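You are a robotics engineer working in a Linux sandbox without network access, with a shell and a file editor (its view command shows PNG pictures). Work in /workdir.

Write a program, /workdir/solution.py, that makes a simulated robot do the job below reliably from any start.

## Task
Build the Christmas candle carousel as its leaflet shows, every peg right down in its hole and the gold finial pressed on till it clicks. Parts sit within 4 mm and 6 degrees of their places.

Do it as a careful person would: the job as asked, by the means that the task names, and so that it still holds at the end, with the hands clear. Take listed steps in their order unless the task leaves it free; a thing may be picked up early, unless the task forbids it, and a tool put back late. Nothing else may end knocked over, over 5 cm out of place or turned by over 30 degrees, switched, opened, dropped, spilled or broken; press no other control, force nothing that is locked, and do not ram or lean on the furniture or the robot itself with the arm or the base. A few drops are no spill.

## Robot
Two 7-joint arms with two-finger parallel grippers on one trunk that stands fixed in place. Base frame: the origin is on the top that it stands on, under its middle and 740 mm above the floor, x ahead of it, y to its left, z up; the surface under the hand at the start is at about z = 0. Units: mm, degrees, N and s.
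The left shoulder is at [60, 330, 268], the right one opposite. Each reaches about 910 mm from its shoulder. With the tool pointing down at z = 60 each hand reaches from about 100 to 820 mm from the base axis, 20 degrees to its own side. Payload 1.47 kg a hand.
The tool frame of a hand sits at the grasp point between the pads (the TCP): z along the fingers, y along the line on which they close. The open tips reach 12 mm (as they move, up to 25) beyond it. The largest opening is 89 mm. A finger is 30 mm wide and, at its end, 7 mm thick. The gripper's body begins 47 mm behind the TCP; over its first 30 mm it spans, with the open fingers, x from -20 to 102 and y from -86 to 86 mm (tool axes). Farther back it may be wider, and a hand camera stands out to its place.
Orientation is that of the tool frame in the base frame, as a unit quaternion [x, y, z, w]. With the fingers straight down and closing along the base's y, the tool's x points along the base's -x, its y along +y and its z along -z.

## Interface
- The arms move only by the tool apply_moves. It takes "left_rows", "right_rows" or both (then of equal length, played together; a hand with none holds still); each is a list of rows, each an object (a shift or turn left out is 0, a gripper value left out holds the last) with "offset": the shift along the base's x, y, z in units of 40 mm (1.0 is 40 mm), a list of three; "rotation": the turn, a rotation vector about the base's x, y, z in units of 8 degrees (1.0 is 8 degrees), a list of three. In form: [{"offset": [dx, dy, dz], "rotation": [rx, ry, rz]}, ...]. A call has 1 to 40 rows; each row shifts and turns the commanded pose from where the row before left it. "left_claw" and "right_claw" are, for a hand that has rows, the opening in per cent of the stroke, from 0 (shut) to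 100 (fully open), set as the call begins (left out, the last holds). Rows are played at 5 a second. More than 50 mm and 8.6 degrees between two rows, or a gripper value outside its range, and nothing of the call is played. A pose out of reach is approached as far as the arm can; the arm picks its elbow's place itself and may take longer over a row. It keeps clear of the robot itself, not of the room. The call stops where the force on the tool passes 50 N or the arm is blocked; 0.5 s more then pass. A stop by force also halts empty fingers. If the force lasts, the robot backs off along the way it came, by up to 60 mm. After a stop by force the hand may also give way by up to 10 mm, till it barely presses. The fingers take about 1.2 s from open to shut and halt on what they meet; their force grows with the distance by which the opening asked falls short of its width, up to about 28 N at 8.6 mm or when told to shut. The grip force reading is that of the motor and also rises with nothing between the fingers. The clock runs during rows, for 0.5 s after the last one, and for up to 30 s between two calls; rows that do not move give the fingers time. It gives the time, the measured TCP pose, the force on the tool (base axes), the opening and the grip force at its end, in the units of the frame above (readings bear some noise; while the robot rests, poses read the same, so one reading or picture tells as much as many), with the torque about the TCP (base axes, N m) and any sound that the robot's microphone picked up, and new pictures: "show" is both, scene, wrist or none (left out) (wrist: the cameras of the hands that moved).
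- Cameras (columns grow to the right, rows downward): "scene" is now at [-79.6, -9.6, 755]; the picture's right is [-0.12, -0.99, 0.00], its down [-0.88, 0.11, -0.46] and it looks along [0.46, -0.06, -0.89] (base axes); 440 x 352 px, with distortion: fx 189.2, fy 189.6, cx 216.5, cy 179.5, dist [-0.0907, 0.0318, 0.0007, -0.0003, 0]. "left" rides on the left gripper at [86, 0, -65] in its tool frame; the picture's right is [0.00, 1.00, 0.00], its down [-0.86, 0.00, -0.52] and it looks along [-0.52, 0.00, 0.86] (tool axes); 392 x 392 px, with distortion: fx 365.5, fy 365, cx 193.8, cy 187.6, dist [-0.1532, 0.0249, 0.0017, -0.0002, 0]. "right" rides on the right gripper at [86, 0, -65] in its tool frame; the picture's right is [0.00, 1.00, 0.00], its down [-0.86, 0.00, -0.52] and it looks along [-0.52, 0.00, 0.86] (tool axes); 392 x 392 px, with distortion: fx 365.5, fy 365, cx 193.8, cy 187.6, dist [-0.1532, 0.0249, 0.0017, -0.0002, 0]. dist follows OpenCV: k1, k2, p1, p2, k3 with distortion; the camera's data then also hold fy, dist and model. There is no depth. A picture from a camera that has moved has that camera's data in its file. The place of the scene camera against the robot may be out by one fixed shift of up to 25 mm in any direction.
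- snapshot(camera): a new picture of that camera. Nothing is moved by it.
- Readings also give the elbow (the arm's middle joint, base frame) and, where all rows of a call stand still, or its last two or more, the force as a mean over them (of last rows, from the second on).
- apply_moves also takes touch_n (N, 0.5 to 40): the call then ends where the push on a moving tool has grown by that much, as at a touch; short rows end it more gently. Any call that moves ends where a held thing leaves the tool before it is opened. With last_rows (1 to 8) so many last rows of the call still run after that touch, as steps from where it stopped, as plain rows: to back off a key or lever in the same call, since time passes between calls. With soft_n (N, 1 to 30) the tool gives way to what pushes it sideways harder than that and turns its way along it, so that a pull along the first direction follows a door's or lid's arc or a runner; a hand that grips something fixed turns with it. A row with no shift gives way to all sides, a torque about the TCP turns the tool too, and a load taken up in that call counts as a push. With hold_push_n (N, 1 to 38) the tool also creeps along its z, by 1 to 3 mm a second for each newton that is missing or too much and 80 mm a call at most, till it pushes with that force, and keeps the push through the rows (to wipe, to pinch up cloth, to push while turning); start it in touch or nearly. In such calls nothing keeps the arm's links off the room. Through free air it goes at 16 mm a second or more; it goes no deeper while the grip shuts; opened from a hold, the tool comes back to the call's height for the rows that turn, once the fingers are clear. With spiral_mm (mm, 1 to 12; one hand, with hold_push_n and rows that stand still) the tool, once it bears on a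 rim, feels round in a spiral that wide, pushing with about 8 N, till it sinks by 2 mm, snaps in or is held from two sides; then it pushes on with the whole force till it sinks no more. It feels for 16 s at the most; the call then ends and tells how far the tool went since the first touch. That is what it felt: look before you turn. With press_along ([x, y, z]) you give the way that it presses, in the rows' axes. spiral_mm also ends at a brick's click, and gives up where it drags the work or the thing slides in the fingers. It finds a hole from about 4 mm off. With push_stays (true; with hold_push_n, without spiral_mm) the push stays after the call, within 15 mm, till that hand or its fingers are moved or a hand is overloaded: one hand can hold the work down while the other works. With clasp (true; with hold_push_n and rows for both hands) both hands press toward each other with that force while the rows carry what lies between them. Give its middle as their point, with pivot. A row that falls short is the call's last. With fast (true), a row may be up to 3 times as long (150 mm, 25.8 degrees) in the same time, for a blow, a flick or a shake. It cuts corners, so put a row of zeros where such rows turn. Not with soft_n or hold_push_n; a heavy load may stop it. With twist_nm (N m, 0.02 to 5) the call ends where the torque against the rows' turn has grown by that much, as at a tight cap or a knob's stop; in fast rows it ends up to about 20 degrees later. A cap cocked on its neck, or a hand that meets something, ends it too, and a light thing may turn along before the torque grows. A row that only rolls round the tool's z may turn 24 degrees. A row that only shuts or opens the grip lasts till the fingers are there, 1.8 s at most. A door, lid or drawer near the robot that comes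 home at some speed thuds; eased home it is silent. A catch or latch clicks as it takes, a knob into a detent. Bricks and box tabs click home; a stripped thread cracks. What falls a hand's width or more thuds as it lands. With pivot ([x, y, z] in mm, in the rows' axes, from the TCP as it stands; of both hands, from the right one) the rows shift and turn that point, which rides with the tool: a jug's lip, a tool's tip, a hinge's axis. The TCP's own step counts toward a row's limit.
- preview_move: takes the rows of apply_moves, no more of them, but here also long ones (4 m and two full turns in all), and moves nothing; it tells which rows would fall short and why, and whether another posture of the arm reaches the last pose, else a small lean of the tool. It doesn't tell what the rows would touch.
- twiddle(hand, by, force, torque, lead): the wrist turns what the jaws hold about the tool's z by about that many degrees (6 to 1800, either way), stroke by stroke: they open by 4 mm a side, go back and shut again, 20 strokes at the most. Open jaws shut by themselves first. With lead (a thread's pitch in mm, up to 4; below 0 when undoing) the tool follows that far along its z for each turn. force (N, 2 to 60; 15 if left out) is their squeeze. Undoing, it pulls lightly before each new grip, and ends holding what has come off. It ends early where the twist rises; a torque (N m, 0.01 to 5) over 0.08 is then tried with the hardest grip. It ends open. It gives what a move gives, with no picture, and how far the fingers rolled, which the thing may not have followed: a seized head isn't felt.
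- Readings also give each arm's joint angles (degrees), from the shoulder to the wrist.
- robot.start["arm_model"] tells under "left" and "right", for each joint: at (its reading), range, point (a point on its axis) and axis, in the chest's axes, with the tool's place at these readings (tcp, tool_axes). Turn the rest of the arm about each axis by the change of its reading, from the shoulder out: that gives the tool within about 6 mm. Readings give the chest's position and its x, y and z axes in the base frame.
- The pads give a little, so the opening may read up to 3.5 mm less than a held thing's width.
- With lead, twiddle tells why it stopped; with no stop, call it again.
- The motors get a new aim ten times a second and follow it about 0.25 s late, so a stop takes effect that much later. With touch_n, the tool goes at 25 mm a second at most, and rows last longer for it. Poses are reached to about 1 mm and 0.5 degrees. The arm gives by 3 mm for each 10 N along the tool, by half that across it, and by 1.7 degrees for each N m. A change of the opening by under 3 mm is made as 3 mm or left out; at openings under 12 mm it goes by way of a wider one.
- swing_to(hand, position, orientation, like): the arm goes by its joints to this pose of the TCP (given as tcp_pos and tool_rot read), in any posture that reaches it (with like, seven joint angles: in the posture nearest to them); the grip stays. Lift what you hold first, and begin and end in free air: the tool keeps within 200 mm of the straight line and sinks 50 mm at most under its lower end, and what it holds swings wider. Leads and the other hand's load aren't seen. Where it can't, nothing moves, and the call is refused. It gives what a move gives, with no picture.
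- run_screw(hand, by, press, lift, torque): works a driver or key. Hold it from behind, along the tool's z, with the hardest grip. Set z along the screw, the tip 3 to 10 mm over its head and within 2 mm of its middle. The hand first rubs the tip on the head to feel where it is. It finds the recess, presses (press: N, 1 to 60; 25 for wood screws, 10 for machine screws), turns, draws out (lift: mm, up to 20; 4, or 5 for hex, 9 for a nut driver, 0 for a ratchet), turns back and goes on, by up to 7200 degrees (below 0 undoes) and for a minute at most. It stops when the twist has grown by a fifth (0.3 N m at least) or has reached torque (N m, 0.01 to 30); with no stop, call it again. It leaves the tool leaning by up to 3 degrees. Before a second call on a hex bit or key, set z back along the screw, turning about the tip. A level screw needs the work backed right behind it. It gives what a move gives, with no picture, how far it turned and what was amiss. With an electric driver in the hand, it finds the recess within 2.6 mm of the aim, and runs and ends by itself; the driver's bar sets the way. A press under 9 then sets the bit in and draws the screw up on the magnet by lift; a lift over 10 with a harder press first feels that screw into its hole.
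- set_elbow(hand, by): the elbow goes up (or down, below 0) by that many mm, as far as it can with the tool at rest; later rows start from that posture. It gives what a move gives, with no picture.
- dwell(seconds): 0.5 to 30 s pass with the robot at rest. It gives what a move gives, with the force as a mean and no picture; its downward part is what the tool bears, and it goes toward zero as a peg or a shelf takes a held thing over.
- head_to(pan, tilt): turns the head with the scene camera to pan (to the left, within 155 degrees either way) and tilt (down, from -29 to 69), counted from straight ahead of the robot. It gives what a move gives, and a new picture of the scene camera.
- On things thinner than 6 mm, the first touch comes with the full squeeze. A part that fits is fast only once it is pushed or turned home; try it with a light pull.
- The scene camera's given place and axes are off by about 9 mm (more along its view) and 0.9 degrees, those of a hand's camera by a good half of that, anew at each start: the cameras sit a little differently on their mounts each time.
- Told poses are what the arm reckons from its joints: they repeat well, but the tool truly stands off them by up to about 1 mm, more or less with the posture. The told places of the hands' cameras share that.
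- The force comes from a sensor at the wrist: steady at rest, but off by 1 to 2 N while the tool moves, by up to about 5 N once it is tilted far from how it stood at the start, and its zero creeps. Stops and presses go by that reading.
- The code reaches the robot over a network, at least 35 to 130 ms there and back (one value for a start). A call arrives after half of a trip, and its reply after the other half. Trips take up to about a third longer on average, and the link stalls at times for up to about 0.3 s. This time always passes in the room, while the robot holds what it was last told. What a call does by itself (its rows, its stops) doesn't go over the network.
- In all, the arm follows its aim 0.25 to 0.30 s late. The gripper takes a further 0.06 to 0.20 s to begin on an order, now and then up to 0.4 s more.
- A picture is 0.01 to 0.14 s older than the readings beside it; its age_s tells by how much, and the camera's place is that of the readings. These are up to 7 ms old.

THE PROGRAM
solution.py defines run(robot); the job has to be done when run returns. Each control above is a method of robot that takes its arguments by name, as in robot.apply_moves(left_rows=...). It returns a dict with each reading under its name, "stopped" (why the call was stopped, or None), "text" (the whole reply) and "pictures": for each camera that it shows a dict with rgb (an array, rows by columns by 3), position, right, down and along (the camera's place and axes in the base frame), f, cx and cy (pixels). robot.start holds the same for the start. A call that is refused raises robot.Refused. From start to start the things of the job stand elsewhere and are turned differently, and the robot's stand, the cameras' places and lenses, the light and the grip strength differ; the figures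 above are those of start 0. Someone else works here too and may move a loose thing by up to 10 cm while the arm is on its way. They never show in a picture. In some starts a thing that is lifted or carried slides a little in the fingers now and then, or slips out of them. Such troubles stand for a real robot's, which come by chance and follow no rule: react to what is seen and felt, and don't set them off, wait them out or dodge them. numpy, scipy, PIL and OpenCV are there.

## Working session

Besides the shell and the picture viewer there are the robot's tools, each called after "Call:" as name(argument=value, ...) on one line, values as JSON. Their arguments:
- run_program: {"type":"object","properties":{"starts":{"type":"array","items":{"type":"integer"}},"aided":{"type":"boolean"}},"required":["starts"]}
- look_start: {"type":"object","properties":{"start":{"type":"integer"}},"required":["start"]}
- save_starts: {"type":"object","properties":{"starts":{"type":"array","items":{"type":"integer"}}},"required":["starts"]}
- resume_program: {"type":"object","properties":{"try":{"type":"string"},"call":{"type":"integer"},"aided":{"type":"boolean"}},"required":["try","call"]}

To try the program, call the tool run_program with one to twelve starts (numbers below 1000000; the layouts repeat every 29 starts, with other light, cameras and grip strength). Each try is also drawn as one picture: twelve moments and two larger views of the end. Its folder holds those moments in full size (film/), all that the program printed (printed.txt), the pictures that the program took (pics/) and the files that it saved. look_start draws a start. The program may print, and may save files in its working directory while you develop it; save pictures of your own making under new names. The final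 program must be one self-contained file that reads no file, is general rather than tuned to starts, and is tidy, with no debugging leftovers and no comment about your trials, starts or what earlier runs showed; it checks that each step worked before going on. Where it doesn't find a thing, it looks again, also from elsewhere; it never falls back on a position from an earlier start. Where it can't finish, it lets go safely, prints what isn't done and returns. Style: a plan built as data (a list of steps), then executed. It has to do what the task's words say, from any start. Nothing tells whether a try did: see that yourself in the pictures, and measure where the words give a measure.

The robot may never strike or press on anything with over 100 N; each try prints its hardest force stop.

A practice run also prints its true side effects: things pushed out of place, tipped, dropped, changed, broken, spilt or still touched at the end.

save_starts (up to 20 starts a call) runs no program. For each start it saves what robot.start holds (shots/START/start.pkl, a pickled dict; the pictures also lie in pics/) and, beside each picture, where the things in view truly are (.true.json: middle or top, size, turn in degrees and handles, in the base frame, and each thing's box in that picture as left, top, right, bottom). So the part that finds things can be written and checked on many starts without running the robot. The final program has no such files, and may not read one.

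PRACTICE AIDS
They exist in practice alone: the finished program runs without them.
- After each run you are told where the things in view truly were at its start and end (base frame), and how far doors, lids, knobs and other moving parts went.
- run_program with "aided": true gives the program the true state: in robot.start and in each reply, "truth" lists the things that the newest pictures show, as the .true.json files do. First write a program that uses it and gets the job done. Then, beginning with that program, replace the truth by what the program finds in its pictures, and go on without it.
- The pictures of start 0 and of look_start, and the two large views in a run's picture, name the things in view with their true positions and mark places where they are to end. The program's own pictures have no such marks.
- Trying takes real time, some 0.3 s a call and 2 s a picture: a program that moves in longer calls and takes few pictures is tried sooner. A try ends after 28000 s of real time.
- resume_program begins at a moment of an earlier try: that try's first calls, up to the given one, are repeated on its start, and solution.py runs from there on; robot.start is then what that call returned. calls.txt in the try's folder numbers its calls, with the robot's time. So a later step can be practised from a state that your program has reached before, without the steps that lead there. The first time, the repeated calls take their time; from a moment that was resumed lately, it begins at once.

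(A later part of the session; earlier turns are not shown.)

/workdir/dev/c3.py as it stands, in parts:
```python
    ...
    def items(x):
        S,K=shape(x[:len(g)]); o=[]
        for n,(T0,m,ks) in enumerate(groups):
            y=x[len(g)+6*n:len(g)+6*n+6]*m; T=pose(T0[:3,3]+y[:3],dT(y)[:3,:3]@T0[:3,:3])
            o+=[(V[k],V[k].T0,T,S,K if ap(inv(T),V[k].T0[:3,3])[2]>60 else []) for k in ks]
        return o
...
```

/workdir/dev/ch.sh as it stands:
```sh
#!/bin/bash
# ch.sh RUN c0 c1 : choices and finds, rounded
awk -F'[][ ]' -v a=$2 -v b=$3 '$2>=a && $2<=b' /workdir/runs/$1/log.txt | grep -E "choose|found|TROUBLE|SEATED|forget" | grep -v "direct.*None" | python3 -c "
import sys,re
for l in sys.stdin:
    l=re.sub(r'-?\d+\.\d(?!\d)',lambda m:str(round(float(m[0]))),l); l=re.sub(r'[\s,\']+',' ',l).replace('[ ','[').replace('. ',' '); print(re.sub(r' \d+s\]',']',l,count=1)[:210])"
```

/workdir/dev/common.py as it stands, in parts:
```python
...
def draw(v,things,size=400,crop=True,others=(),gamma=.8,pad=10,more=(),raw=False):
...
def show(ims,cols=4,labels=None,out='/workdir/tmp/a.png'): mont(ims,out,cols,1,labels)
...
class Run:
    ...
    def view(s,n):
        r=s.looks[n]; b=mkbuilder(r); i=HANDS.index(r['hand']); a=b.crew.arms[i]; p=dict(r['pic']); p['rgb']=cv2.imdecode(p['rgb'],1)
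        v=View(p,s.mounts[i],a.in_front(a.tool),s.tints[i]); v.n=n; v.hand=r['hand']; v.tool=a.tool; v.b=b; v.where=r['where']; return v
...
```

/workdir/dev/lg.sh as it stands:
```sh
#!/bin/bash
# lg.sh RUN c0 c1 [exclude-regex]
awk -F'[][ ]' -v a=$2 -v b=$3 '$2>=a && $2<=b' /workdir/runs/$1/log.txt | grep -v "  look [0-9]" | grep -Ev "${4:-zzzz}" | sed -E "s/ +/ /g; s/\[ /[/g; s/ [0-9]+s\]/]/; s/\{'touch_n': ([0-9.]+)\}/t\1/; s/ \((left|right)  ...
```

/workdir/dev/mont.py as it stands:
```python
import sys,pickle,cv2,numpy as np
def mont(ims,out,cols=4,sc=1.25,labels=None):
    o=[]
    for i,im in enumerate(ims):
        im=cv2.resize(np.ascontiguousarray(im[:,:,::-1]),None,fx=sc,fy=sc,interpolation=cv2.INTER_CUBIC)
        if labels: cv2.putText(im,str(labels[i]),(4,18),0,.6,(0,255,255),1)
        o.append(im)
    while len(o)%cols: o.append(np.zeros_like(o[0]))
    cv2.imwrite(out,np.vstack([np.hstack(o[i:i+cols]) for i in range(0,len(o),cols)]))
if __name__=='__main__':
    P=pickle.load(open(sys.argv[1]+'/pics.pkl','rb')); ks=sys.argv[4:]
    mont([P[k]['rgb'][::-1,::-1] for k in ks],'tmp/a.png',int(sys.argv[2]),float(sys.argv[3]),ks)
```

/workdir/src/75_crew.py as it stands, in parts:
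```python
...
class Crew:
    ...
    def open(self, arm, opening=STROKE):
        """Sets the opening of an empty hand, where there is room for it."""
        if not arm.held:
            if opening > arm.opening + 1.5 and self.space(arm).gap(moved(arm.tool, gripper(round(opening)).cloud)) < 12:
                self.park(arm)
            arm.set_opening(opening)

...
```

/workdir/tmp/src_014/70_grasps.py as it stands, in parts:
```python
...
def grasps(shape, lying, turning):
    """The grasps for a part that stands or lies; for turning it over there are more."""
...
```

```bash
cd /workdir
cd dev; ./lg.sh 020_start6 1144 1152; grep -n "passed its limit" ../runs/020_start18/log.txt | cut -c1-60; echo; ./ch.sh 020_start10 200 1100 | head -40
```

```text
[1144] . relay/take/shut_on/go/travel/swing r [235.7 128.3 97.8] F [0.4 -1.1 -0.2] w 31.3 
[1145] . relay/take/shut_on/last_look/look r [235.5 129.2 97.7] F [0.4 -1.1 -0.2] w 31.3 {'show': 'wrist'} 
[1145] refit vane [227] 0.84 d [-0.9 0.9 0.5 -0.3 0.9 0.1] -> [244.1 101.9 6.6 119.8 -7.5 -81. ]
[1145] refit vane [227, 225, 226] 0.83 d [0.1 -0. 0. 0.1 -0.3 -0. ] -> [244.1 101.9 6.6 119.9 -7.4 -81.3]
[1146] . relay/take/shut_on/glide r [233.8 129.4 88.5] F [0.5 -1. -0.1] w 31.3 
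[1147] . relay/take/shut_on/glide r [232.2 120. 46.1] F [0.5 -1.2 0.1] w 31.3 t4 
[1148] . relay/take/shut_on/glide r [231.7 118.2 33.9] F [0.4 -1. 0. ] w 31.3 t3 
[1149] . relay/take/shut_on/set_opening r [231.1 117.9 34.5] F [-0.2 -1.5 2.3] w 17.7 {'right_claw': 0.0} STOP row 1 (right hand):
[1149] SOUND {'stops so far': '1, the hardest at 50 N'} relay/take/shut_on/set_opening
[1149] TROUBLE Trouble('the right arm stopped in row 1 (right hand): the force on the tool passed its limit at 50 N (the readings 
[1150] . recover/withdraw/glide r [233.2 124.5 63.5] F [0.5 -1.3 -0.2] w 17.7 t8 
[1150] SOUND {'stops so far': '1, the hardest at 50 N'} recover/withdraw/glide
[1150] === advance setting 6 x vane on the hub real 3443 cpu 500
[1151] . make_sure_of/inspect/park/travel/glide r [233.4 123.6 103.5] F [0.2 -0.6 0.2] w 17.7 
[1151] SOUND {'stops so far': '1, the hardest at 50 N'} make_sure_of/inspect/park/travel/glide
[1152] . make_sure_of/inspect/park/travel/swing r [436.5 -180.7 325.7] F [0.3 -1.2 -0.2] w 17.7 
[1152] SOUND {'stops so far': '1, the hardest at 50 N'} make_sure_of/inspect/park/travel/swing
1617:[955 2011s]    . relay/take/shut_on/set_opening r [ 481
1619:[955 2011s] TROUBLE Trouble('the right arm stopped in r

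[213] SEATED pillar [0 0 1 0 0 0] 0.85 
[213] choose pillar [354 -101 7 1 0 0] firm-direct 1 s -> ( right cost 0 grasp [0 0 127 90 0 180] take [-89 0 0] leave [280 125 140 -91 0 0] goal [-1 0 0] 9 5 0) 
[243] SEATED pillar [0 -1 0 0 0 0] 0.82 
[243] choose pillar [424 -100 7 1 0 0] firm-direct 0 s -> ( right cost 0 grasp [0 0 127 180 0 180] take [1 0 0] leave [396 56 140 -1 0 0] goal [-1 0 0] 9 5 0) 
[269] SEATED pillar [0 0 0 0 0 0] 0.87 
[269] choose candle [514 -150 6 1 0 0] turn-relay 0 s -> None 
[269] choose candle [415 -152 6 1 -0 0 ] firm-direct 3 s -> ( right cost 1 grasp [0 0 66 165 0 180] take [-14 0 0] leave [231 58 77 -16 0 0] goal [-1 0 0] 9 5 0) 
[302] SEATED candle [-1 0 0 0 1 0] 0.84 
[302] choose candle [514 -150 6 1 0 0] turn-relay 0 s -> None 
[302] choose candle [465 -151 6 1 0 0] firm-direct 2 s -> ( right cost 2 grasp [-1 -1 69 -135 15 180] take [46 -15 0] leave [360 -20 80 104 -15 0] goal [59 0 0] 9 5 0) 
[337] SEATED candle [0 0 0 -1 0 0] 1 
[337] choose candle [514 -150 6 1 0 0] turn-relay 0 s -> None 
[337] choose candle [514 -150 6 1 0 0] make-relay 3 s -> None 
[337] forget candle [514 -150 6 1 0 0] 
[366] found leaflet 0.64 [726 312 0 176 -0 -0 ] 
[366] found candle 0.43 [-20 -338 12 152 80 119] 
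[366] choose spindle [494 -99 6 1 0 0 ] turn-relay 4 s -> ( right cost 37 grasp [0 0 154 120 0 180] take [-59 0 0] leave [260 -300 154 -59 0 0] goal [1 0 0] 9 5 0) 
[386] forget spindle [258 -298 0 1 0 0] 
[386] forget spindle [258 -298 0 1 0 0] 
[395] forget candle [-20 -338 12 152 80 119] 
[413] found candle 0.45 [23 656 5 -115 81 64 ] 
[419] choose candle [25 654 7 -89 82 91] turn-relay 2 s -> ( left cost 16 grasp [-24 0 56 180 -90 0] take [0 0 -8] leave [264 -277 31 0 0 -8] goal [-90 82 90] 9 5 0) 
[429] TROUBLE Trouble("the fingers didn t shut on the candle") at [advance add_part relay take shut_on ] 
[434] choose candle [26 654 7 -89 82 91] turn-relay 3 s -> ( left cost 19 grasp [-24 0 56 180 -90 0] take [0 0 -8] leave [264 -277 31 0 0 -8] goal [-90 82 90] 9 5 0) 
[443] TROUBLE Trouble("the fingers didn t shut on the candle") at [advance add_part relay take shut_on ] 
[448] choose candle [24 654 7 -91 82 89] turn-relay 3 s -> ( left cost 22 grasp [-21 6 56 165 -90 0] take [0 0 7] leave [286 -265 28 -120 0 8] goal [150 82 90] 5 5 0) 
[457] TROUBLE Trouble("the fingers didn t shut on the candle") at [advance add_part relay take shut_on ] 
[462] choose candle [28 654 7 -87 82 93] turn-relay 2 s -> ( left cost 25 grasp [-24 0 56 180 -90 0] take [0 0 -8] leave [264 -277 31 0 0 -8] goal [-90 82 90] 9 5 0) 
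[472] TROUBLE Trouble("the fingers didn t shut on the candle") at [advance add_part relay take shut_on ] 
[477] choose candle [27 654 7 -89 82 90] turn-relay 3 s -> ( left cost 28 grasp [-21 6 56 165 -90 0] take [0 0 7] leave [286 -265 28 -120 0 8] goal [150 82 90] 5 5 0) 
[487] TROUBLE Trouble("the fingers didn t shut on the candle") at [advance add_part relay take shut_on ] 
[493] choose candle [30 654 7 -88 82 92] turn-relay 2 s -> ( left cost 32 grasp [-24 0 56 180 -90 0] take [0 0 -8] leave [264 -277 31 0 0 -8] goal [-90 82 90] 9 5 0) 
[497] TROUBLE Trouble( the candle has shifted ) at [advance add_part relay take shut_on last_look ] 
[502] choose candle [17 657 -2 -90 82 90] turn-relay 0 s -> None 
```

```bash
cd /workdir && cat src/75_crew.py src/40_bench.py
```

```text
# ---------------------------------------------------------------- both arms: getting about and looking

class Crew:
    """Both arms. One works at a time; the other rests aside or lends its camera."""

    def __init__(self, robot, bench):
        readings = dict(robot.start)
        self.bench = bench
        self.arms = left, right = [Arm(robot, readings, hand) for hand in HANDS]
        left.other, right.other = right, left
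        self.surveyed = False

    @property
    def held(self):
        return [arm.held for arm in self.arms if arm.held]

    def space(self, arm, without=(), other_postures=None, besides=()):
        things = [thing for thing in (*self.bench.obstacles, *besides) if thing not in (arm.held, *without)]
        postures = [arm.other.joints] if other_postures is None else other_postures
        return Space(arm, things, np.array(postures), floor=75.0 if self.surveyed else 205.0)

    def rise(self):
        """Leaves the start for the rest postures, above anything that may stand on the mat."""
        for arm in self.arms:
            arm.glide(shift(min(arm.tool[0, 3], 380), arm.tool[1, 3], 420) @ DOWN)
        self.park(*sorted(self.arms, key=lambda arm: -abs(arm.tool[1, 3])))

    def park(self, *arms):
        """Takes the arms to their rest postures. Where one is hemmed in, either of them makes room."""
        for arm, _ in product(arms, range(6)):
            if not arm.resting:
                for find, one in product((Space.way_to_rest, Space.detour_to_rest, Space.way_aside), (arm, arm.other)):
                    way = None if one.resting else find(self.space(one))
                    if way:
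                        one.travel(way)
                        break
        if not all(arm.resting for arm in arms):
            raise Trouble("an arm found no way back to its rest")

    def withdraw(self, arm):
        """Draws a hand out from among the things: upwards with a load, else back along its fingers."""
        for _ in range(6):
            if self.space(arm).carries(arm.joints[None], 6):
                break
            arm.glide(shift(z=30) @ arm.tool if arm.held else arm.tool @ shift(z=-30), 5, touch_n=8)

    def go(self, arm, stops):
        """Takes the arm to the first stop, fit to go on through the others."""
        self.park(arm.other)
        way = self.space(arm).way(stops)
        if way is None:
            self.park(arm)
            way = self.space(arm).way(stops)
        arm.travel(way or [])
        if way is None or not arm.reaches(*stops[1:]):
            arm.tried.append(stops[1])
            raise Trouble(f"the {arm.hand} arm found no free way")

    def view_from(self, arm, tools, other_postures=None):
        """A list with the view from the first of the tool poses that the arm can get to, if any."""
        space = self.space(arm, other_postures=other_postures)
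        for tool in tools:
            way = space.way([tool]) if space.gap(moved(tool, gripper(round(arm.opening)).cloud)) > 22 else None
            if way:
                arm.travel(way)
                return [arm.look()]
        return []

    def overview(self, arm, x, y):
        """A list with a view of the mat round this place."""
        self.park(arm.other)
        self.open(arm)
        heading = SIDE[arm.hand] * np.interp(SIDE[arm.hand] * y, (330, 570), (0, 40 if x < 300 else 10))
        pitch = np.interp(x, (190, 420, 600), (8 if abs(heading) > 20 else -5, 15, 25))
        options = product((0, -50, 50), (0, -10, 10, 20), (0, 20, -20, 40, -40))
        return self.view_from(arm, [camera_pose((x, y, 0), 530 + farther, heading + aside, pitch + flatter) @ inv(CAMERA)
                                    for farther, flatter, aside in options])

    def open(self, arm, opening=STROKE):
        """Sets the opening of an empty hand, where there is room for it."""
        if not arm.held:
            if opening > arm.opening + 1.5 and self.space(arm).gap(moved(arm.tool, gripper(round(opening)).cloud)) < 12:
                self.park(arm)
            arm.set_opening(opening)

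    def close_view(self, arm, thing, earlier, guides=(), other_postures=None, distances=(230, 290)):
        """A list with the view that adds the most to what earlier cameras tell about the thing and the guides."""
        hinge = pose((thing.centre + thing.pose[:3, 3]) / 2 if guides else thing.centre)
        space = self.space(arm, other_postures=other_postures)
        subjects = [(one, [other for other in self.bench.things + self.bench.fixtures if other is not one])
                    for one in (thing, *guides)]
        known = [[Trace(camera, one, others, hinge) for camera in earlier] for one, others in subjects]
        hand, ranked = gripper(round(arm.opening)).cloud, []
        for heading, pitch in product(range(0, 360, 15), (45, 60, 75) if guides else (20, 45)):
            for distance in distances:
                tool = camera_pose(hinge[:3, 3], distance, heading, pitch) @ inv(CAMERA)
                points = moved(tool, hand)
                if points[:, 2].min() > 70 and space.gap(points) > 22 and space.postures([tool]):
                    added = [Trace(arm.camera_at(tool), one, others, hinge) for one, others in subjects]
                    cost = doubt(known[0] + added[:1]) + 0.02 * doubt(added[:1])
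                    if guides:
                        cost += doubt(known[-1] + added[-1:]) + 0.02 * doubt(added[1:])
                    ranked.append((cost, tool))
                    break
        return self.view_from(arm, [tool for _, tool in sorted(ranked, key=lambda entry: entry[0])], other_postures)

    def calibrate(self, arm):
        """Finds how the hand's camera sits on its mount, from views of the base. Gives the widest of them."""
        views = []
        for y in (self.bench.middle, 200, -200):
            views = self.overview(arm, 380, y)
            self.bench.search(BASE, views)
            if self.bench.of(BASE):
                break
        else:
            raise Trouble("the base isn't to be seen")
        base, = self.bench.of(BASE)
        above, side = shift(*base.pose[:2, 3], 260), SIDE[arm.hand]
        choices = [[above @ turn("z", (yaw + more) * side) @ DOWN for more in (0, -25, 25)] for yaw in (-20, 70, 160)]
        choices += [[camera_pose(base.centre, distance, heading * side, 31) @ inv(CAMERA) for distance in (420, 470)]
                    for heading in (60, -30, 30, -60, 90, 0)]
        for tools in choices:
            if len(views) < 5:
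                views += self.view_from(arm, tools)
        for _ in range(2):
            sightings = {view: at for view in views if (at := sighting(base, view)) is not None}
            arm.mount[:], miss = mount_from(sightings) if len(sightings) > 2 else (np.eye(4), np.inf)
            if miss > 1 or not self.bench.refit(base, views, (7, 7, 0.1, 0.1, 0.1, 2)) or base.merit < SURE:
                arm.mount[:] = np.eye(4)
                self.bench.forget(base)
                raise Trouble("the views of the base don't agree")
        return views[:1]

    def sweep(self, arm, aside=0.0):
        """Views of the arm's half of the mat."""
        side, middle = SIDE[arm.hand], self.bench.middle
        places = [(420, middle + 15 + 95 * side), (190, 130 * side), (420, middle + 25 + 355 * side), (190, 570 * side)]
        return [view for x, y in places if self.bench.on_mat((x, y - 120 * side))
                for view in self.overview(arm, x + aside, y + aside)]

    def first_survey(self):
        views = []
        for arm in self.arms:
            views += self.calibrate(arm)
            views += self.sweep(arm)
        self.bench.review(views)
        self.surveyed = True

    def survey(self, aside):
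        views = [view for arm in self.arms for view in self.sweep(arm, aside)]
        self.bench.review(views, self.held)

    def look_round(self, place):
        """Views of a place from above and from two sides."""
        arm = self.nearer_arm(place)
        views = self.overview(arm, *place[:2])
        outward = bearing(place - arm.shoulder)
        for side in (-1, 1):
            options = product((400, 470), (32, 20), (80, 50, 110, 20))
            views += self.view_from(arm, [camera_pose((*place[:2], 20), distance, outward + side * aside, pitch) @ inv(CAMERA)
                                          for distance, pitch, aside in options])
        return views

    def look_at_carousel(self):
        """Views of the carousel from three sides, as far as a free hand gets there."""
        base, = self.bench.of(BASE)
        arm, middle = self.nearer_arm(base.centre), np.mean([part.centre for part in (base, *self.bench.riders(base))], axis=0)
        self.park(arm.other)
        self.open(arm)
        views = []
        for aside in (-70, 0, 70):
            options = product((1, 0.7, 0.4), (50, 40, 30), (380, 330))
            views += self.view_from(arm, [
                camera_pose(middle, distance, bearing(middle - arm.shoulder) + share * aside, pitch) @ inv(CAMERA)
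                for share, pitch, distance in options])
        return views

    def nearer_arm(self, point):
        return min(self.arms, key=lambda arm: (bool(arm.held), abs(norm((point - arm.shoulder)[:2]) - 350)))

    def inspect(self, thing):
        """Measures a loose thing from two sides. Tells whether it is still there."""
        arm = self.nearer_arm(thing.centre)
        self.park(arm.other)
        self.open(arm)
        views = self.close_view(arm, thing, [])
        views += self.close_view(arm, thing, views)
        return self.confirm(thing, views), views

    def confirm(self, thing, views):
        """Refits a thing and the holders beside it. Tells whether the views show it."""
        for holder in self.bench.of(STAND, RACK):
            if norm(holder.cloud - thing.centre, axis=1).min() < thing.shape.radius + 25:
                self.bench.refit(holder, views, (1, 1, 0.2, 0.1, 0.1, 0.3))
        return self.bench.refit(thing, views, (2, 2, 0.3, 1, 1, 2) if thing.home else looseness(thing, 3))


# ---------------------------------------------------------------- what stands where

# How many there are of each, with those first that help to tell the later ones.
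INVENTORY = {BASE: 1, STAND: 1, RACK: 1, LEAFLET: 1, TURNTABLE: 1, CROWN: 1, HUB: 1, TOADSTOOL: 1, TREE: 2, FINIAL: 1,
             VANE: 6, PILLAR: 3, CANDLE: 3, SPINDLE: 1}
# How far a part may shift and turn in its seat.
PLAY = {BASE: (3, 3, 0.2, 0.1, 0.1, 1.5), TURNTABLE: (1.5, 1.5, 0.3, 0.3, 0.3, 5), CROWN: (1.5, 1.5, 0.4, 0.3, 0.3, 1),
        SPINDLE: (0.5, 0.5, 0.5, 0.3, 0.3, 0.01), HUB: (1.3, 1.3, 0.5, 1, 1, 5), PILLAR: (0.7, 0.7, 0.3, 1, 1, 0.01)}
ANY_PLAY = (1.5, 1.5, 3, 3, 3, 3)
ROTORS = (TURNTABLE, HUB)
VANE_DROOP = shift(z=0.6) @ turn("y", 2)


def holes_for(shape, holder):
    """The poses in which a shape goes into the holder."""
    holes = [seat for step in INSERTS if (step.shape, step.parent) == (shape, holder.shape) for seat in step.seats]
    return [holder.pose @ hole for hole in holes or STORED[shape][1]]


def in_its_hole(thing):
    """The pose in which the thing sits straight and right down in its hole. What turns freely keeps its turn."""
    hole = min(holes_for(thing.shape, thing.home), key=lambda one: apart(one, thing.pose)[0])
    if thing.shape in ROTORS:
        return hole @ turn("z", bearing((inv(hole) @ thing.pose)[:, 0]))
    if (thing.shape, thing.home.shape) == (VANE, HUB):
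        return hole @ VANE_DROOP
    return nearest_twin(thing.shape, hole, thing.pose)


def at_rest(thing, heights):
    """The pose that is most like the thing's own, of those in which it rests at one of the heights."""
    up, lowest = thing.pose[2, :3], thing.cloud[:, 2].min()
    rest = min(rests(thing.shape), key=lambda one: norm(one[2, :3] - up) if thing.shape is VANE else abs(one[2, 2] - up[2]))
    axis = 0 if thing.shape is VANE or rest[2, 2] > 0.99 else 2
    place = shift(*thing.centre[:2], min(heights, key=lambda height: abs(height - lowest)))
    return place @ turn("z", bearing(thing.pose[:, axis]) - bearing(rest[:, axis])) @ rest


class Bench:
    """The things on the mat, as far as the pictures have shown them."""

    def __init__(self):
        self.things, self.dropped = [], set()
        self.fixtures = [Thing(POST, np.eye(4))] + [Thing(COLUMN, shift(60, 330 * side)) for side in SIDE.values()]

    def of(self, *shapes):
        return [thing for shape in shapes for thing in self.things if thing.shape is shape]

    def missing(self, shape):
        return INVENTORY[shape] - len(self.of(shape))

    def riders(self, thing):
        """What sits in the thing, and what sits in that."""
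        return [rider for one in self.things if one.home is thing for rider in (one, *self.riders(one))]

    def turning_with(self, thing):
        """What sits in a part that turns freely, and so shows how that is turned."""
        return self.riders(thing) if thing.shape in ROTORS else []

    def twist(self, rotor):
        """How far a part that turns freely is out of line with the base."""
        base, = self.of(BASE)
        return wrap(bearing((inv(base.pose) @ rotor.pose)[:, 0]), rotor.shape.period)

    def lined_up(self, rotor):
        """The pose in which a part that turns freely is in line with the base and over its middle."""
        base, = self.of(BASE)
        return shift(*(base.pose - rotor.pose)[:2, 3]) @ rotor.pose @ turn("z", -self.twist(rotor))

    def built(self, *shapes):
        """The parts of these shapes that are in the carousel."""
        carousel = [part for base in self.of(BASE) for part in (base, *self.riders(base))]
        return [thing for thing in self.of(*shapes) if thing in carousel]

    def loose(self, *shapes):
        return [thing for thing in self.of(*shapes) if thing not in self.built(*shapes)]

    def strays(self):
        """The parts that lie loose on the carousel."""
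        base, = self.of(BASE)
        return [thing for thing in self.loose(*PARTS)
                if norm((thing.centre - base.centre)[:2]) < 100 and thing.centre[2] > base.deck]

    def neighbours(self, thing):
        """The loose parts that are near enough to be in a hand's way, the nearest first."""
        distances = {other: norm((other.cloud - thing.centre)[:, :2], axis=1).min()
                     for other in self.loose(*PARTS) if other is not thing}
        return sorted((other for other in distances if distances[other] < 130), key=distances.get)

    def free_seats(self, step):
        parent, = self.built(step.parent)
        taken = [inv(parent.pose) @ thing.pose for thing in self.things if thing.home is parent]
        return [seat for seat in step.seats if all(apart(seat, other)[0] > 9 for other in taken)]

    @property
    def middle(self):
        return self.of(BASE)[0].pose[1, 3] if self.of(BASE) else 0.0

    def on_mat(self, point):
        return -60 < point[0] < 700 and -560 < point[1] - self.middle < 620

    @property
    def obstacles(self):
        fences = [shift(720 if self.of(LEAFLET) else 520), shift(300, self.middle - 640) @ turn("z", -90)]
        return self.things + self.fixtures + [Thing(BEYOND, fence) for fence in fences]

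    @property
    def reserved(self):
        """The room that the whole carousel will take."""
        return [Thing(envelope(125), base.pose) for base in self.of(BASE)]

    def move(self, thing, frame):
        change = frame @ inv(thing.pose)
        for one in [thing] + self.riders(thing):
            one.pose = change @ one.pose

    def forget(self, thing):
        gone = [thing] + self.riders(thing)
        self.things = [one for one in self.things if one not in gone]

    def write_off(self, thing):
        """Forgets a thing that has fallen, so that it is looked for in odd places too."""
        self.dropped |= {one.shape for one in [thing] + self.riders(thing)}
        self.forget(thing)

    def in_sight(self, thing, views):
        """Whether enough of the thing would show in the views to miss it."""
        others = [other for other in self.things if other is not thing]
        points = thing.cloud[::1 + len(thing.shape.cloud) // 60]
        return any(view.shows(points, others).mean() > 0.45 for view in views)

    def best_fit(self, thing, views, spread):
        """A copy of the thing, fitted to the views: as it would sit or lie by itself, or else within wider spreads."""
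        spread, guesses = np.array(spread, float), []
        load = [Thing(one.shape, inv(thing.pose) @ in_its_hole(one)) for one in self.turning_with(thing)]
        others = [other for other in self.things if other not in (thing, *self.turning_with(thing))]
        if thing.home:
            tries = [(in_its_hole(thing), [spread])]
        else:
            heights = [0.0] + [top.deck for top in self.of(RACK, STAND, BASE, TURNTABLE) if top is not thing]
            tries = [(at_rest(thing, heights), [np.minimum(spread, (99, 99, 0.5, 1.5, 1.5, 99))]), (thing.pose, [spread])]
            if thing.merit > GOOD and max(apart(nearest_twin(thing.shape, tries[0][0], thing.pose), thing.pose)) > 5:
                tries.reverse()

        def group(frame):
            return [Thing(thing.shape, frame)] + [Thing(one.shape, frame @ one.pose) for one in load]

        for frame, spreads in tries + [(thing.pose, [2.5 * spread, spread])]:
            hinge = frame if thing.home else pose(thing.centre)
            for allowed in spreads + [0.4 * spreads[-1]]:
                frame = correction(group(frame), views, allowed, others, hinge) @ frame
            guess, *carried = group(nearest_twin(thing.shape, frame, thing.pose))
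            guess.merit = likeness(guess, views, others + carried, 0.7) - 0.04 * bool(guesses)
            guesses.append(guess)
            if guess.merit > GOOD:
                break
        return max(guesses, key=lambda one: one.merit)

    def refit(self, thing, views, spread):
        """Moves the thing to where the views show it. Tells whether they do show it there."""
        guess = self.best_fit(thing, views, spread)
        if guess.merit > LIKELY:
            self.move(thing, guess.pose)
            thing.merit = guess.merit
            for one in self.turning_with(thing):
                one.pose = in_its_hole(one)
        return guess.merit > LIKELY

    def fallen(self, views):
        """The parts of the carousel that the views should show in their seats, and don't."""
        base, = self.of(BASE)
        return [part for part in self.riders(base)
                if self.in_sight(part, views) and likeness(part, views, self.things, 0.7) < LIKELY
                and self.best_fit(part, views, ANY_PLAY).merit < LIKELY]

    def nested(self, shape, views):
        """Fitted guesses at things of a shape that have dropped into a hole that is made for them."""
        holders = self.built(*(step.parent for step in INSERTS if step.shape is shape)) + self.of(*STORED.get(shape, ())[:1])
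        guesses = [Thing(shape, hole, holder) for holder in holders for hole in holes_for(shape, holder)]
        for guess in guesses:
            guess.pose = fitted(guess, views, (1, 1, 0.5, 1, 1, 2), self.things, guess.pose)
        return [guess for guess in guesses if likeness(guess, views, self.things) > GOOD]

    def search(self, shape, views, least=LIKELY):
        """Adds the missing things of a shape that the views show."""
        count, found = self.missing(shape), []
        if count and shape in (STAND, RACK):
            found = holder_with_contents(shape, views, self.things, self.on_mat)
        elif count:
            dropped = shape in self.dropped
            supports = self.of(RACK, STAND, BASE, TURNTABLE, CROWN) if dropped else self.of(RACK) * (shape is VANE)
            guesses = candidates(shape, views, self.things, 6 + 5 * count + 10 * dropped, self.on_mat, supports)
            found = best_of(guesses + (self.nested(shape, views) if dropped else []), views, self.things, count)
        self.things += [thing for thing in found if thing.merit > least]
        for base, pillar in product(self.of(BASE), found if shape is PILLAR else []):
            # Both ends look alike; a pillar that has toppled has its foot towards the base.
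            if pillar.lying and (pillar.centre - base.centre) @ pillar.pose[:3, 2] < 0:
                pillar.pose = pillar.pose @ shift(z=141.3) @ DOWN

    def review(self, views, held=(), least=LIKELY):
        """Drops the things that the views should show and don't, and looks for all that are missing."""
        for thing in [one for one in self.things if one.home is None and one not in held]:
            if self.in_sight(thing, views) and self.best_fit(thing, views, 0.5 * looseness(thing, 4)).merit < LIKELY:
                if thing.shape is BASE:
                    self.follow_base(thing, views)
                else:
                    self.forget(thing)
        for shape in INVENTORY:
            self.search(shape, views, least)

    def follow_base(self, base, views):
        """Finds the base anew, with all that is built on it."""
        others = [thing for thing in self.things if thing is not base and thing not in self.riders(base)]
        for found in best_of(candidates(BASE, views, others, 10, self.on_mat), views, others, 1):
            self.move(base, nearest_twin(BASE, found.pose, base.pose))

    def register(self, guides, views):
        """Fits the guides to the views, then each view to the guides. Tells whether the views show the guides."""
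        seen = [self.refit(guide, views, PLAY[guide.shape]) for guide in guides]
        self.align(guides, views)
        return any(seen)

    def align(self, things, views):
        """Corrects the told pose of each view a little, so that all agree on where the things are."""
        hinge = pose(np.mean([thing.centre for thing in things], axis=0))
        for view in views:
            view.told = inv(correction(things, [view], (1, 1, 1, 0.15, 0.15, 0.15), self.things, hinge)) @ view.told
```

```bash
cd /workdir; for r in runs/017_start*/ runs/020_start*/; do echo $r $(grep -E "found leaflet|MISSING leaflet|found base" $r/log.txt | sed -E "s/ +/ /g; s/ [0-9]+s\]/]/; s/found//" | head -3| cut -c1-48 | tr '\n' '|'); done; cat src/35_finding.py | sed -n '1,58p;82,204p'; grep -n "BEYOND" -A3 src/20_shapes.py
```

```text
runs/017_start10/ [7] base 0.8 [316. 51.9 1.7 28.8 -0.3 0.3]|[42] MISSING leaflet 1|[158] MISSING leaflet 1|
runs/017_start11/ [7] base 0.92 [347.8 157.1 -0.4 31.7 0.6 0.1]|[41] leaflet 0.78 [517.3 356.7 2.4 2.3 1.2 0.7]|
runs/017_start12/ [7] base 0.88 [ 331.1 -125.7 -0.2 30.1 0. 0.2]|[42] leaflet 0.78 [521.2 85.6 1.4 1.3 0.8 0.8]|
runs/017_start13/ [7] base 0.92 [ 327.2 -124.9 0.3 29.6 0.1 -0.2]|[42] leaflet 0.81 [513.3 96.2 1.6 -1.4 0.8 -2.2|
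runs/017_start14/ [6] base 0.88 [ 314.2 -115.3 -1.2 30.3 0. 1.1]|[41] leaflet 0.74 [516.8 78.1 1.7 0.4 1. 0.1]|
runs/017_start15/ [7] base 0.92 [ 350.6 -174.8 -0.6 27.5 0. 0.5]|[41] leaflet 0.85 [521.4 13. 2.4 -0.2 1.2 0.3]|
runs/017_start16/ [7] base 0.91 [ 330.3 -130.9 -0.8 34.5 0.1 0.7]|[42] leaflet 0.81 [517.9 76.2 1.6 -1.1 0.8 -2.4|
runs/017_start17/ [7] base 0.94 [ 320.5 -135.4 0.3 32.7 0.1 -0.5]|[42] leaflet 0.77 [525.6 81.6 1.4 -0.1 0.7 0.8]|
runs/017_start18/ [7] base 0.87 [303.7 30.3 1. 38.3 -0.1 0.2]|[42] MISSING leaflet 1|[58] MISSING leaflet 1|
runs/017_start19/ [7] base 0.6 [ 353.7 -178.7 1.5 35.2 0. -1.9]|[42] leaflet 0.79 [517.5 25.7 1.1 3.6 0.6 0.2]|
runs/017_start6/ [7] base 0.79 [ 314.6 -130.9 -1.6 33.4 -0.4 1.6|[42] MISSING leaflet 1|
runs/017_start9/ [7] base 0.89 [365.8 163.6 -0.8 28.8 0.2 -0.1]|[42] leaflet 0.8 [518. 355.6 -1. -1.1 -0.1 -2.4|
runs/020_start0/ [7] base 0.88 [ 312.8 -126.6 -0.7 28.9 0. 0.4]|[42] leaflet 0.71 [509.2 75.8 2.8 -4.8 1.4 -1.6|
runs/020_start1/ [7] base 0.87 [305.4 177.6 1.3 27.1 -0.5 1. ]|[41] leaflet 0.53 [727.8 521.8 -0.8 179.1 -0.8 |
runs/020_start10/ [7] base 0.81 [316.2 51.8 1.6 28.9 -0.3 0.3]|[42] MISSING leaflet 1|[347] MISSING leaflet 1|
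runs/020_start14/ [6] base 0.88 [ 314.4 -115.4 -1.3 30.4 -0.1 1.1|[41] leaflet 0.77 [516.8 78.1 1.5 0.5 1. 0.1]|
runs/020_start15/ [7] base 0.92 [ 350.7 -174.9 -0.6 147.5 -0.4 -0|[41] leaflet 0.84 [521.1 13.1 2.3 -0.1 1.2 0.2]|
runs/020_start16/ [7] base 0.91 [ 330.2 -131.2 -0.8 154.4 -0.6 -0|[42] leaflet 0.68 [519.8 74.1 2.1 0.7 1. -2. ]|
runs/020_start18/ [7] base 0.87 [303.9 30.2 1. 38.3 -0.1 0.2]|[42] leaflet 0.78 [524.5 174.6 -0.3 -1.4 -0.2 -|
runs/020_start2/ [7] base 0.9 [314.5 124.9 -0.6 156.9 0.1 0.4]|[41] leaflet 0.69 [474.5 325.2 0.8 1.6 0.5 1.7]|
runs/020_start3/ [7] base 0.9 [315.6 -47.8 0.8 31.6 0.1 -0.4]|[43] leaflet 0.73 [508.8 228.4 1.1 -1.8 0.6 -1.|
runs/020_start6/ [7] base 0.8 [ 314.9 -131. -1.6 33.5 -0.4 1.6]|[42] MISSING leaflet 1|[111] MISSING leaflet 1|
runs/020_start7/ [7] base 0.91 [ 270.4 -180.5 -0.7 83.8 -0.3 0.3|[40] leaflet 0.67 [465. 62.1 0. 2.5 0.1 0.9]|
runs/020_start8/ [7] base 0.91 [326.7 -90.1 0.3 27.2 0.2 -0.1]|[42] leaflet 0.77 [520.5 155.7 1.2 0.2 0.4 -0.6|


# ---------------------------------------------------------------- finding things

# Ranges of log(red / green) and log(green / blue), counted from the mat's own.
COLOURS = {"walnut": ((0.2, 0.6), (-0.1, 0.22)), "wood": ((0.21, 0.5), (0.11, 0.55)),
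           "pine": ((0.17, 0.38), (0.05, 0.3)), "red": ((0.6, 3.0), (-0.4, 0.4)),
           "gold": ((0.12, 0.8), (0.36, 3.0)), "green": ((-3.0, -0.2), (0.12, 3.0)),
           "white": ((0.08, 0.3), (-0.08, 0.18)), "paper": ((0.07, 0.9), (-0.15, 0.5))}
LIKELY, SURE, GOOD = 0.38, 0.5, 0.62


def chroma(view):
    logs = np.log(np.maximum(cv2.GaussianBlur(view.image, (0, 0), 0.8), 0) + 4)
    return logs[..., :2] - logs[..., 1:]


def mat_tint(view):
    """The commonest greenish colour of the picture."""
    colours = chroma(view)[view.valid]
    counts, reds, blues = np.histogram2d(*colours.T, bins=30, range=((-0.32, -0.02), (0.0, 0.3)))
    row, column = np.unravel_index(cv2.GaussianBlur(counts, (0, 0), 1).argmax(), counts.shape)
    return np.median(colours[norm(colours - (reds[row], blues[column]), axis=1) < 0.05], axis=0)


@lru_cache(maxsize=48)
def coloured(view, colour):
    """From 0 to 1, how surely each pixel has the colour."""
    low, high = np.array(COLOURS[colour], np.float32).T
    relative = chroma(view) - view.tint
    inside = np.minimum(relative - low, high - relative).min(2)
    return np.float32(np.clip(0.5 + inside / 0.06, 0, 1) * (view.image.max(2) > 25))


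def stencil(view, things, grown=0):
    mask = np.zeros(view.valid.shape, np.uint8)
    for thing in things:
        if moved(inv(view.pose), thing.centre)[2] > 30:
            for _, flat in view.silhouettes(thing.shape, thing.pose):
                cv2.fillConvexPoly(mask, flat.round().astype(np.int32), 1)
    return cv2.dilate(mask, np.ones((2 * grown + 1,) * 2)) > 0


def likeness(thing, views, others, trust=0.2):
    """From 0 to 1, how well the views bear out that the thing is at its pose. Edges of a wrong colour count by trust."""
    others = [other for other in others if other is not thing]
    body = thing.shape.solids[0]
    core = moved(thing.pose, body.centre + np.vstack([(body.points - body.centre) * share for share in (0.4, 0.75)]))
    total = weight = 0.0
    for view in views:
        edges, count = edge_support(view, thing, others)
        if count:
            shown = core[view.shows(core, others)]
            colour = sampled(coloured(view, body.colour), view.pixels(shown)[None]).mean() if len(shown) else 0.5
            total, weight = total + count * edges * min(1.0, trust + 1.2 * colour), weight + count
    return total / max(weight, 20)



def proposals(view, shape, height, allowed):
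    """Resting poses at this height that match the allowed part of the picture, each with its merit."""
    member = coloured(view, shape.colour) * (allowed & view.valid)
    size = shape.radius * view.scale_at(view.point_at(view.middle, height))
    zoom = min(1.0, 24 / size)
    small = cv2.warpAffine(cv2.GaussianBlur(np.dstack([member * view.image.max(2), member]), (0, 0), 0.9 / zoom),
                           np.array([(zoom, 0, 0), (0, zoom, 0)]), np.int32(view.size * zoom))
    down, right = np.gradient(small[..., 0])
    strength = np.hypot(down, right) + 6
    small[..., 0] = -np.gradient(down / strength, axis=0) - np.gradient(right / strength, axis=1)
    spots = np.argwhere(small[..., 1] > 0.5)[:, ::-1]
    cells, found = spots // 64 @ (1, 100), []
    for cell in np.unique(cells):
        group = spots[cells == cell]
        for rest in rests(shape) if len(group) > 5 else ():
            level = height + moved(rest, shape.centre)[2]
            place = view.point_at(group.mean(0) / zoom, level)
            half = int(min(1.3 * shape.radius * view.scale_at(place) * zoom, 70)) + 2
            low, high = group.min(0), group.max(0) + 2 * half + 1
            window = np.pad(small, ((half, half), (half, half), (0, 0)))[low[1]:high[1], low[0]:high[0]]
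            for yaw in np.arange(0, max(shape.period if rest[2, 2] > 0.999 else 360, 1), 10):
                attitude = turn("z", yaw) @ rest
                pattern = template(view, shape, shift(*place[:2], height) @ attitude, zoom, half)
                _, merit, _, at = cv2.minMaxLoc(cv2.matchTemplate(window, pattern, cv2.TM_CCORR))
                found.append((merit, shift(*view.point_at((low + at) / zoom, level)[:2], height) @ attitude))
    return found


def distinct(shape, ranked, count):
    """The best few poses that differ from each other, and no more than four at one place."""
    chosen = []
    for _, frame in sorted(ranked, key=lambda entry: -entry[0]):
        new = Thing(shape, frame)
        close = [old for old in chosen if norm(old.centre - new.centre) < 0.3 * shape.radius + 10]
        if len(close) < 4 and all(apart(nearest_twin(shape, frame, old.pose), old.pose)[1] > 15 for old in close):
            chosen.append(new)
            if len(chosen) == count:
                break
    return chosen


def overlapping(one, other):
    if norm(one.centre - other.centre) > one.shape.radius + other.shape.radius:
        return False
    points = moved(inv(other.pose), one.cloud[::3])
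    depth = np.min([solid.depth_of(points) for solid in other.shape.solids], axis=0)
    return (depth < (6 if one.shape is other.shape else -3)).mean() > 0.35


def candidates(shape, views, known, count, within, supports=()):
    """Fitted guesses at things of a shape that lie on the mat or on the supports, at places that pass the test."""
    ranked = []
    for view, support in product(views, [None, *supports]):
        below = [support, support.home] if support else []
        allowed = ~stencil(view, [thing for thing in known if thing not in below] + view.in_front, 2)
        if support:
            allowed &= stencil(view, [support], int(shape.radius * view.scale_at(support.centre)))
        for merit, frame in proposals(view, shape, support.deck if support else 0.0, allowed):
            centre = moved(frame, shape.centre)
            if merit > 0.4 and within(centre) and (not support or norm((support.cloud - centre)[:, :2], axis=1).min() < 15):
                ranked.append((merit, frame))
    things = distinct(shape, ranked, count)
    for thing in things:
        for share in (1.0, 1.0, 0.4):
            thing.pose = fitted(thing, views, share * looseness(thing, 2 + 0.05 * shape.radius), known)
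    return things


def looseness(thing, sideways):
    """How far a loose thing may be from its pose: what stands on its foot neither tilts nor rises."""
    lean = 0.5 if thing.pose[2, 2] > 0.998 and thing.shape is not VANE else 6
    return np.array([sideways, sideways, min(lean, sideways), lean, lean, 5])


def best_spin(thing, views, known):
    """The pose of a round or many-sided thing, turned so that its holes fit."""
    tries = [Thing(thing.shape, thing.pose @ turn("z", spin)) for spin in range(0, thing.shape.period, 12)]
    others = [other for other in known if other is not thing]
    for one in tries:
        one.pose = fitted(one, views, (1, 1, 0.3, 0.3, 0.3, 5), others, one.pose)
    return max(tries, key=lambda one: likeness(one, views, others)).pose


def double(thing, found, views):
    """Whether the pictures of things already found account for the thing."""
    masks = [(stencil(view, [thing]) & view.valid, stencil(view, found, 1)) for view in views]
    return sum((new & old).sum() for new, old in masks) > 0.75 * sum(new.sum() for new, _ in masks)


def best_of(things, views, known, count):
    """The guesses that the views bear out best and that leave each other room."""
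    found = []
    for thing in things:
        thing.merit = likeness(thing, views, known)
    for thing in sorted(things, key=lambda one: -one.merit):
        if len(found) == count or thing.merit < LIKELY:
            break
        if not any(overlapping(thing, old) for old in known + found) and not double(thing, found, views):
            if thing.shape in (BASE, TURNTABLE, HUB):
                thing.pose = best_spin(thing, views, known)
            found.append(thing)
    return found


def holder_with_contents(shape, views, known, within):
    """A holder and the things that stand in its holes. They tell which block it is and which way round it stands."""
    blocks = sorted(candidates(shape, views, known, 12, within), key=lambda one: -likeness(one, views, known))
    ways = []
    for place, half_turn in product(distinct(shape, [(-k, one.pose) for k, one in enumerate(blocks)], 4), (0, 180)):
        holder = Thing(shape, place.pose @ turn("z", half_turn))
        holder.pose = fitted(holder, views, (4, 4, 0.3, 0.3, 0.3, 1), known)
        things = [Thing(kind, holder.pose @ hole, holder)
                  for kind, (where, holes) in STORED.items() if where is shape for hole in holes]
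        for thing in things:
            thing.pose = fitted(thing, views, (1.5, 1.5, 0.3, 1, 1, 3), known + [holder], thing.pose)
        things = [thing for thing in best_of(things, views, known + [holder], len(things)) if thing.merit > SURE]
        if things:
            holder.pose = shift(*np.median([(one.pose - in_its_hole(one))[:2, 3] for one in things], axis=0)) @ holder.pose
        holder.merit = likeness(holder, views, known + things)
        if holder.merit > LIKELY:
            ways.append([holder] + things)
    return max(ways, key=lambda way: sum(thing.merit for thing in way), default=[])
211:BEYOND = Shape("what lies beyond the mat", 360, [Solid("black", box(0, 150, -900, 900, 0, 300))], step=25)
212-
213-
214-@lru_cache(maxsize=None)
```

```bash
cd /workdir/dev && cat > t28.py <<'E'
from common import *
from PIL import Image
ims=[]
for s in (10,6,18,1):
    f=sorted(glob.glob(f'/workdir/shots/{s}/pics/*scene.png'))[0]
    ims.append(cv2.resize(np.array(Image.open(f).convert('RGB')),(400,320)))
    ims[-1]=np.pad(ims[-1],((0,80),(0,0),(0,0)))
R=Run('020_start10')
for n,r in R.looks.items():
    if 'sweep' in r['where'] and n<20: ims.append(draw(R.view(n),[],400,False))
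show(ims,4)
E
python3 t28.py; cat ../src/30_vision.py | sed -n 1,120p
```

```text
# ---------------------------------------------------------------- pictures

OPPONENT = np.array([(0.3, 0.3, 0.3), (1.0, -1.0, 0.0), (0.0, 0.7, -0.7)], np.float32)


class Camera:
    """A pinhole camera at a told pose. The mount corrects that pose; the things in front ride with the hand."""

    def __init__(self, told, mount=np.eye(4), in_front=(), focal=365.0, size=(392, 392)):
        self.told, self.mount, self.in_front = told, mount, list(in_front)
        self.focal, self.size, self.middle = focal, np.array(size), np.array(size) / 2
        self.valid = np.pad(np.ones(self.size[::-1] - 2, bool), 1)

    @property
    def pose(self):
        return self.told @ self.mount

    def pixels(self, points, frame=np.eye(4)):
        seen = moved(inv(self.pose) @ frame, points)
        return seen[..., :2] / np.maximum(seen[..., 2:], 5) * self.focal + self.middle

    def point_at(self, pixel, height):
        """Where the sight line through a pixel meets a level plane."""
        camera = self.pose
        ray = camera[:3, :3] @ np.r_[(pixel - self.middle) / self.focal, 1]
        return camera[:3, 3] + ray * (height - camera[2, 3]) / min(ray[2], -0.05)

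    def scale_at(self, point):
        """Pixels for each mm."""
        return self.focal / max(moved(inv(self.pose), point)[2], 40)

    def shows(self, points, things):
        """Which points lie in the picture and are hidden by none of the things."""
        camera = self.pose
        column, row = np.clip(self.pixels(points).round().astype(int), 0, self.size - 1).T
        shown = self.valid[row, column] & ((points - camera[:3, 3]) @ camera[:3, 2] > 30)
        rays = unit(points - camera[:3, 3])
        for thing in [*things, *self.in_front]:
            towards = thing.centre - camera[:3, 3]
            near = np.flatnonzero(shown & (towards @ towards - (rays @ towards) ** 2 < thing.shape.radius ** 2))
            if len(near):
                inside = inv(thing.pose)
                eye, ends = moved(inside, camera[:3, 3]), moved(inside, points[near])
                for solid in thing.shape.solids:
                    shown[near[solid.crossed(eye, ends)]] = False
        return shown

    def silhouettes(self, shape, frame):
        """For each solid, which of its points make its outline, and their pixels."""
        found = []
        for flat in np.split(self.pixels(shape.points, frame), shape.splits):
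            corners = cv2.convexHull(flat.astype(np.float32), returnPoints=False)[:, 0]
            found.append((corners, flat[corners]))
        return found


class View(Camera):
    """A picture, straightened to that of a pinhole camera."""

    def __init__(self, picture, mount, in_front=(), tint=None):
        rgb = np.asarray(picture["rgb"], np.float32)
        axes = Rotation.from_matrix(np.array([picture[key] for key in ("right", "down", "along")]).T).as_matrix()
        super().__init__(pose(picture["position"], axes), mount, in_front, picture["f"], np.add(rgb.shape[1::-1], 48))
        lens = np.array([(self.focal, 0, picture["cx"]), (0, picture.get("fy", self.focal), picture["cy"]), (0, 0, 1)])
        pinhole = np.array([(self.focal, 0, self.middle[0]), (0, self.focal, self.middle[1]), (0, 0, 1)])
        columns, rows = cv2.initUndistortRectifyMap(
            lens, np.array(picture.get("dist", np.zeros(5)), float), None, pinhole, self.size, cv2.CV_32FC1)
        self.image = cv2.remap(rgb, columns, rows, cv2.INTER_CUBIC, borderMode=cv2.BORDER_REPLICATE)
        self.valid &= (columns > 3) & (columns < rgb.shape[1] - 4) & (rows > 3) & (rows < rgb.shape[0] - 4)
        self.tint = mat_tint(self) if tint is None else tint


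def sampled(image, pixels):
    pixels = np.float32(pixels)
    return cv2.remap(image, pixels[..., 0], pixels[..., 1], cv2.INTER_LINEAR, borderMode=cv2.BORDER_REPLICATE)


def outward(loop):
    """The outward normals of a closed line's sides."""
    sides = np.roll(loop, -1, axis=0) - loop
    normals = unit(sides[:, ::-1] * (1, -1))
    return normals * np.sign((normals * (loop - loop.mean(0))).sum())


def along_loop(view, frame, loop, spacing):
    """Points of a closed line at even steps in the picture, and its outward normals there."""
    flat = view.pixels(loop, frame)
    lengths = norm(np.roll(flat, -1, axis=0) - flat, axis=1) + 1e-9
    starts = np.r_[0, np.cumsum(lengths)]
    count = int(np.clip(starts[-1] / spacing, 8, 160))
    at = (np.arange(count) + 0.5) * starts[-1] / count
    side = np.searchsorted(starts, at) - 1
    share = ((at - starts[side]) / lengths[side])[:, None]
    return moved(frame, loop[side] * (1 - share) + np.roll(loop, -1, axis=0)[side] * share), outward(flat)[side]


def outline(view, shape, frame, others):
    """Where the picture should show edges of the thing: points in space and normals in the picture."""
    points, normals = [], []
    eye = moved(inv(frame), view.pose[:3, 3])
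    for mark in shape.marks:
        if (eye[2] - mark.level) * mark.facing > 0.2 * norm(eye):
            at, away = along_loop(view, frame, prism(mark.flat, mark.level), 1.5 if mark.hole else 3.0)
            points.append(at)
            normals.append(-away if mark.hole else away)
    marked = cKDTree(view.pixels(np.vstack(points))) if points else None
    silhouettes = view.silhouettes(shape, frame)
    sides = [(outward(flat), flat) for _, flat in silhouettes]
    for solid, (corners, _) in zip(shape.solids, silhouettes):
        at, away = along_loop(view, frame, solid.points[corners], 2.5)
        flat = view.pixels(at)
        keep = marked.query(flat)[0] > 4 if marked else np.ones(len(at), bool)
        for neighbour, (facing, corner) in zip(shape.solids, sides):
            if neighbour is not solid and neighbour.colour == solid.colour:
                keep &= ((flat + away) @ facing.T - (facing * corner).sum(1)).max(1) > 0.5
        points.append(at[keep])
        normals.append(away[keep])
    points, normals = np.vstack(points), np.vstack(normals)
```

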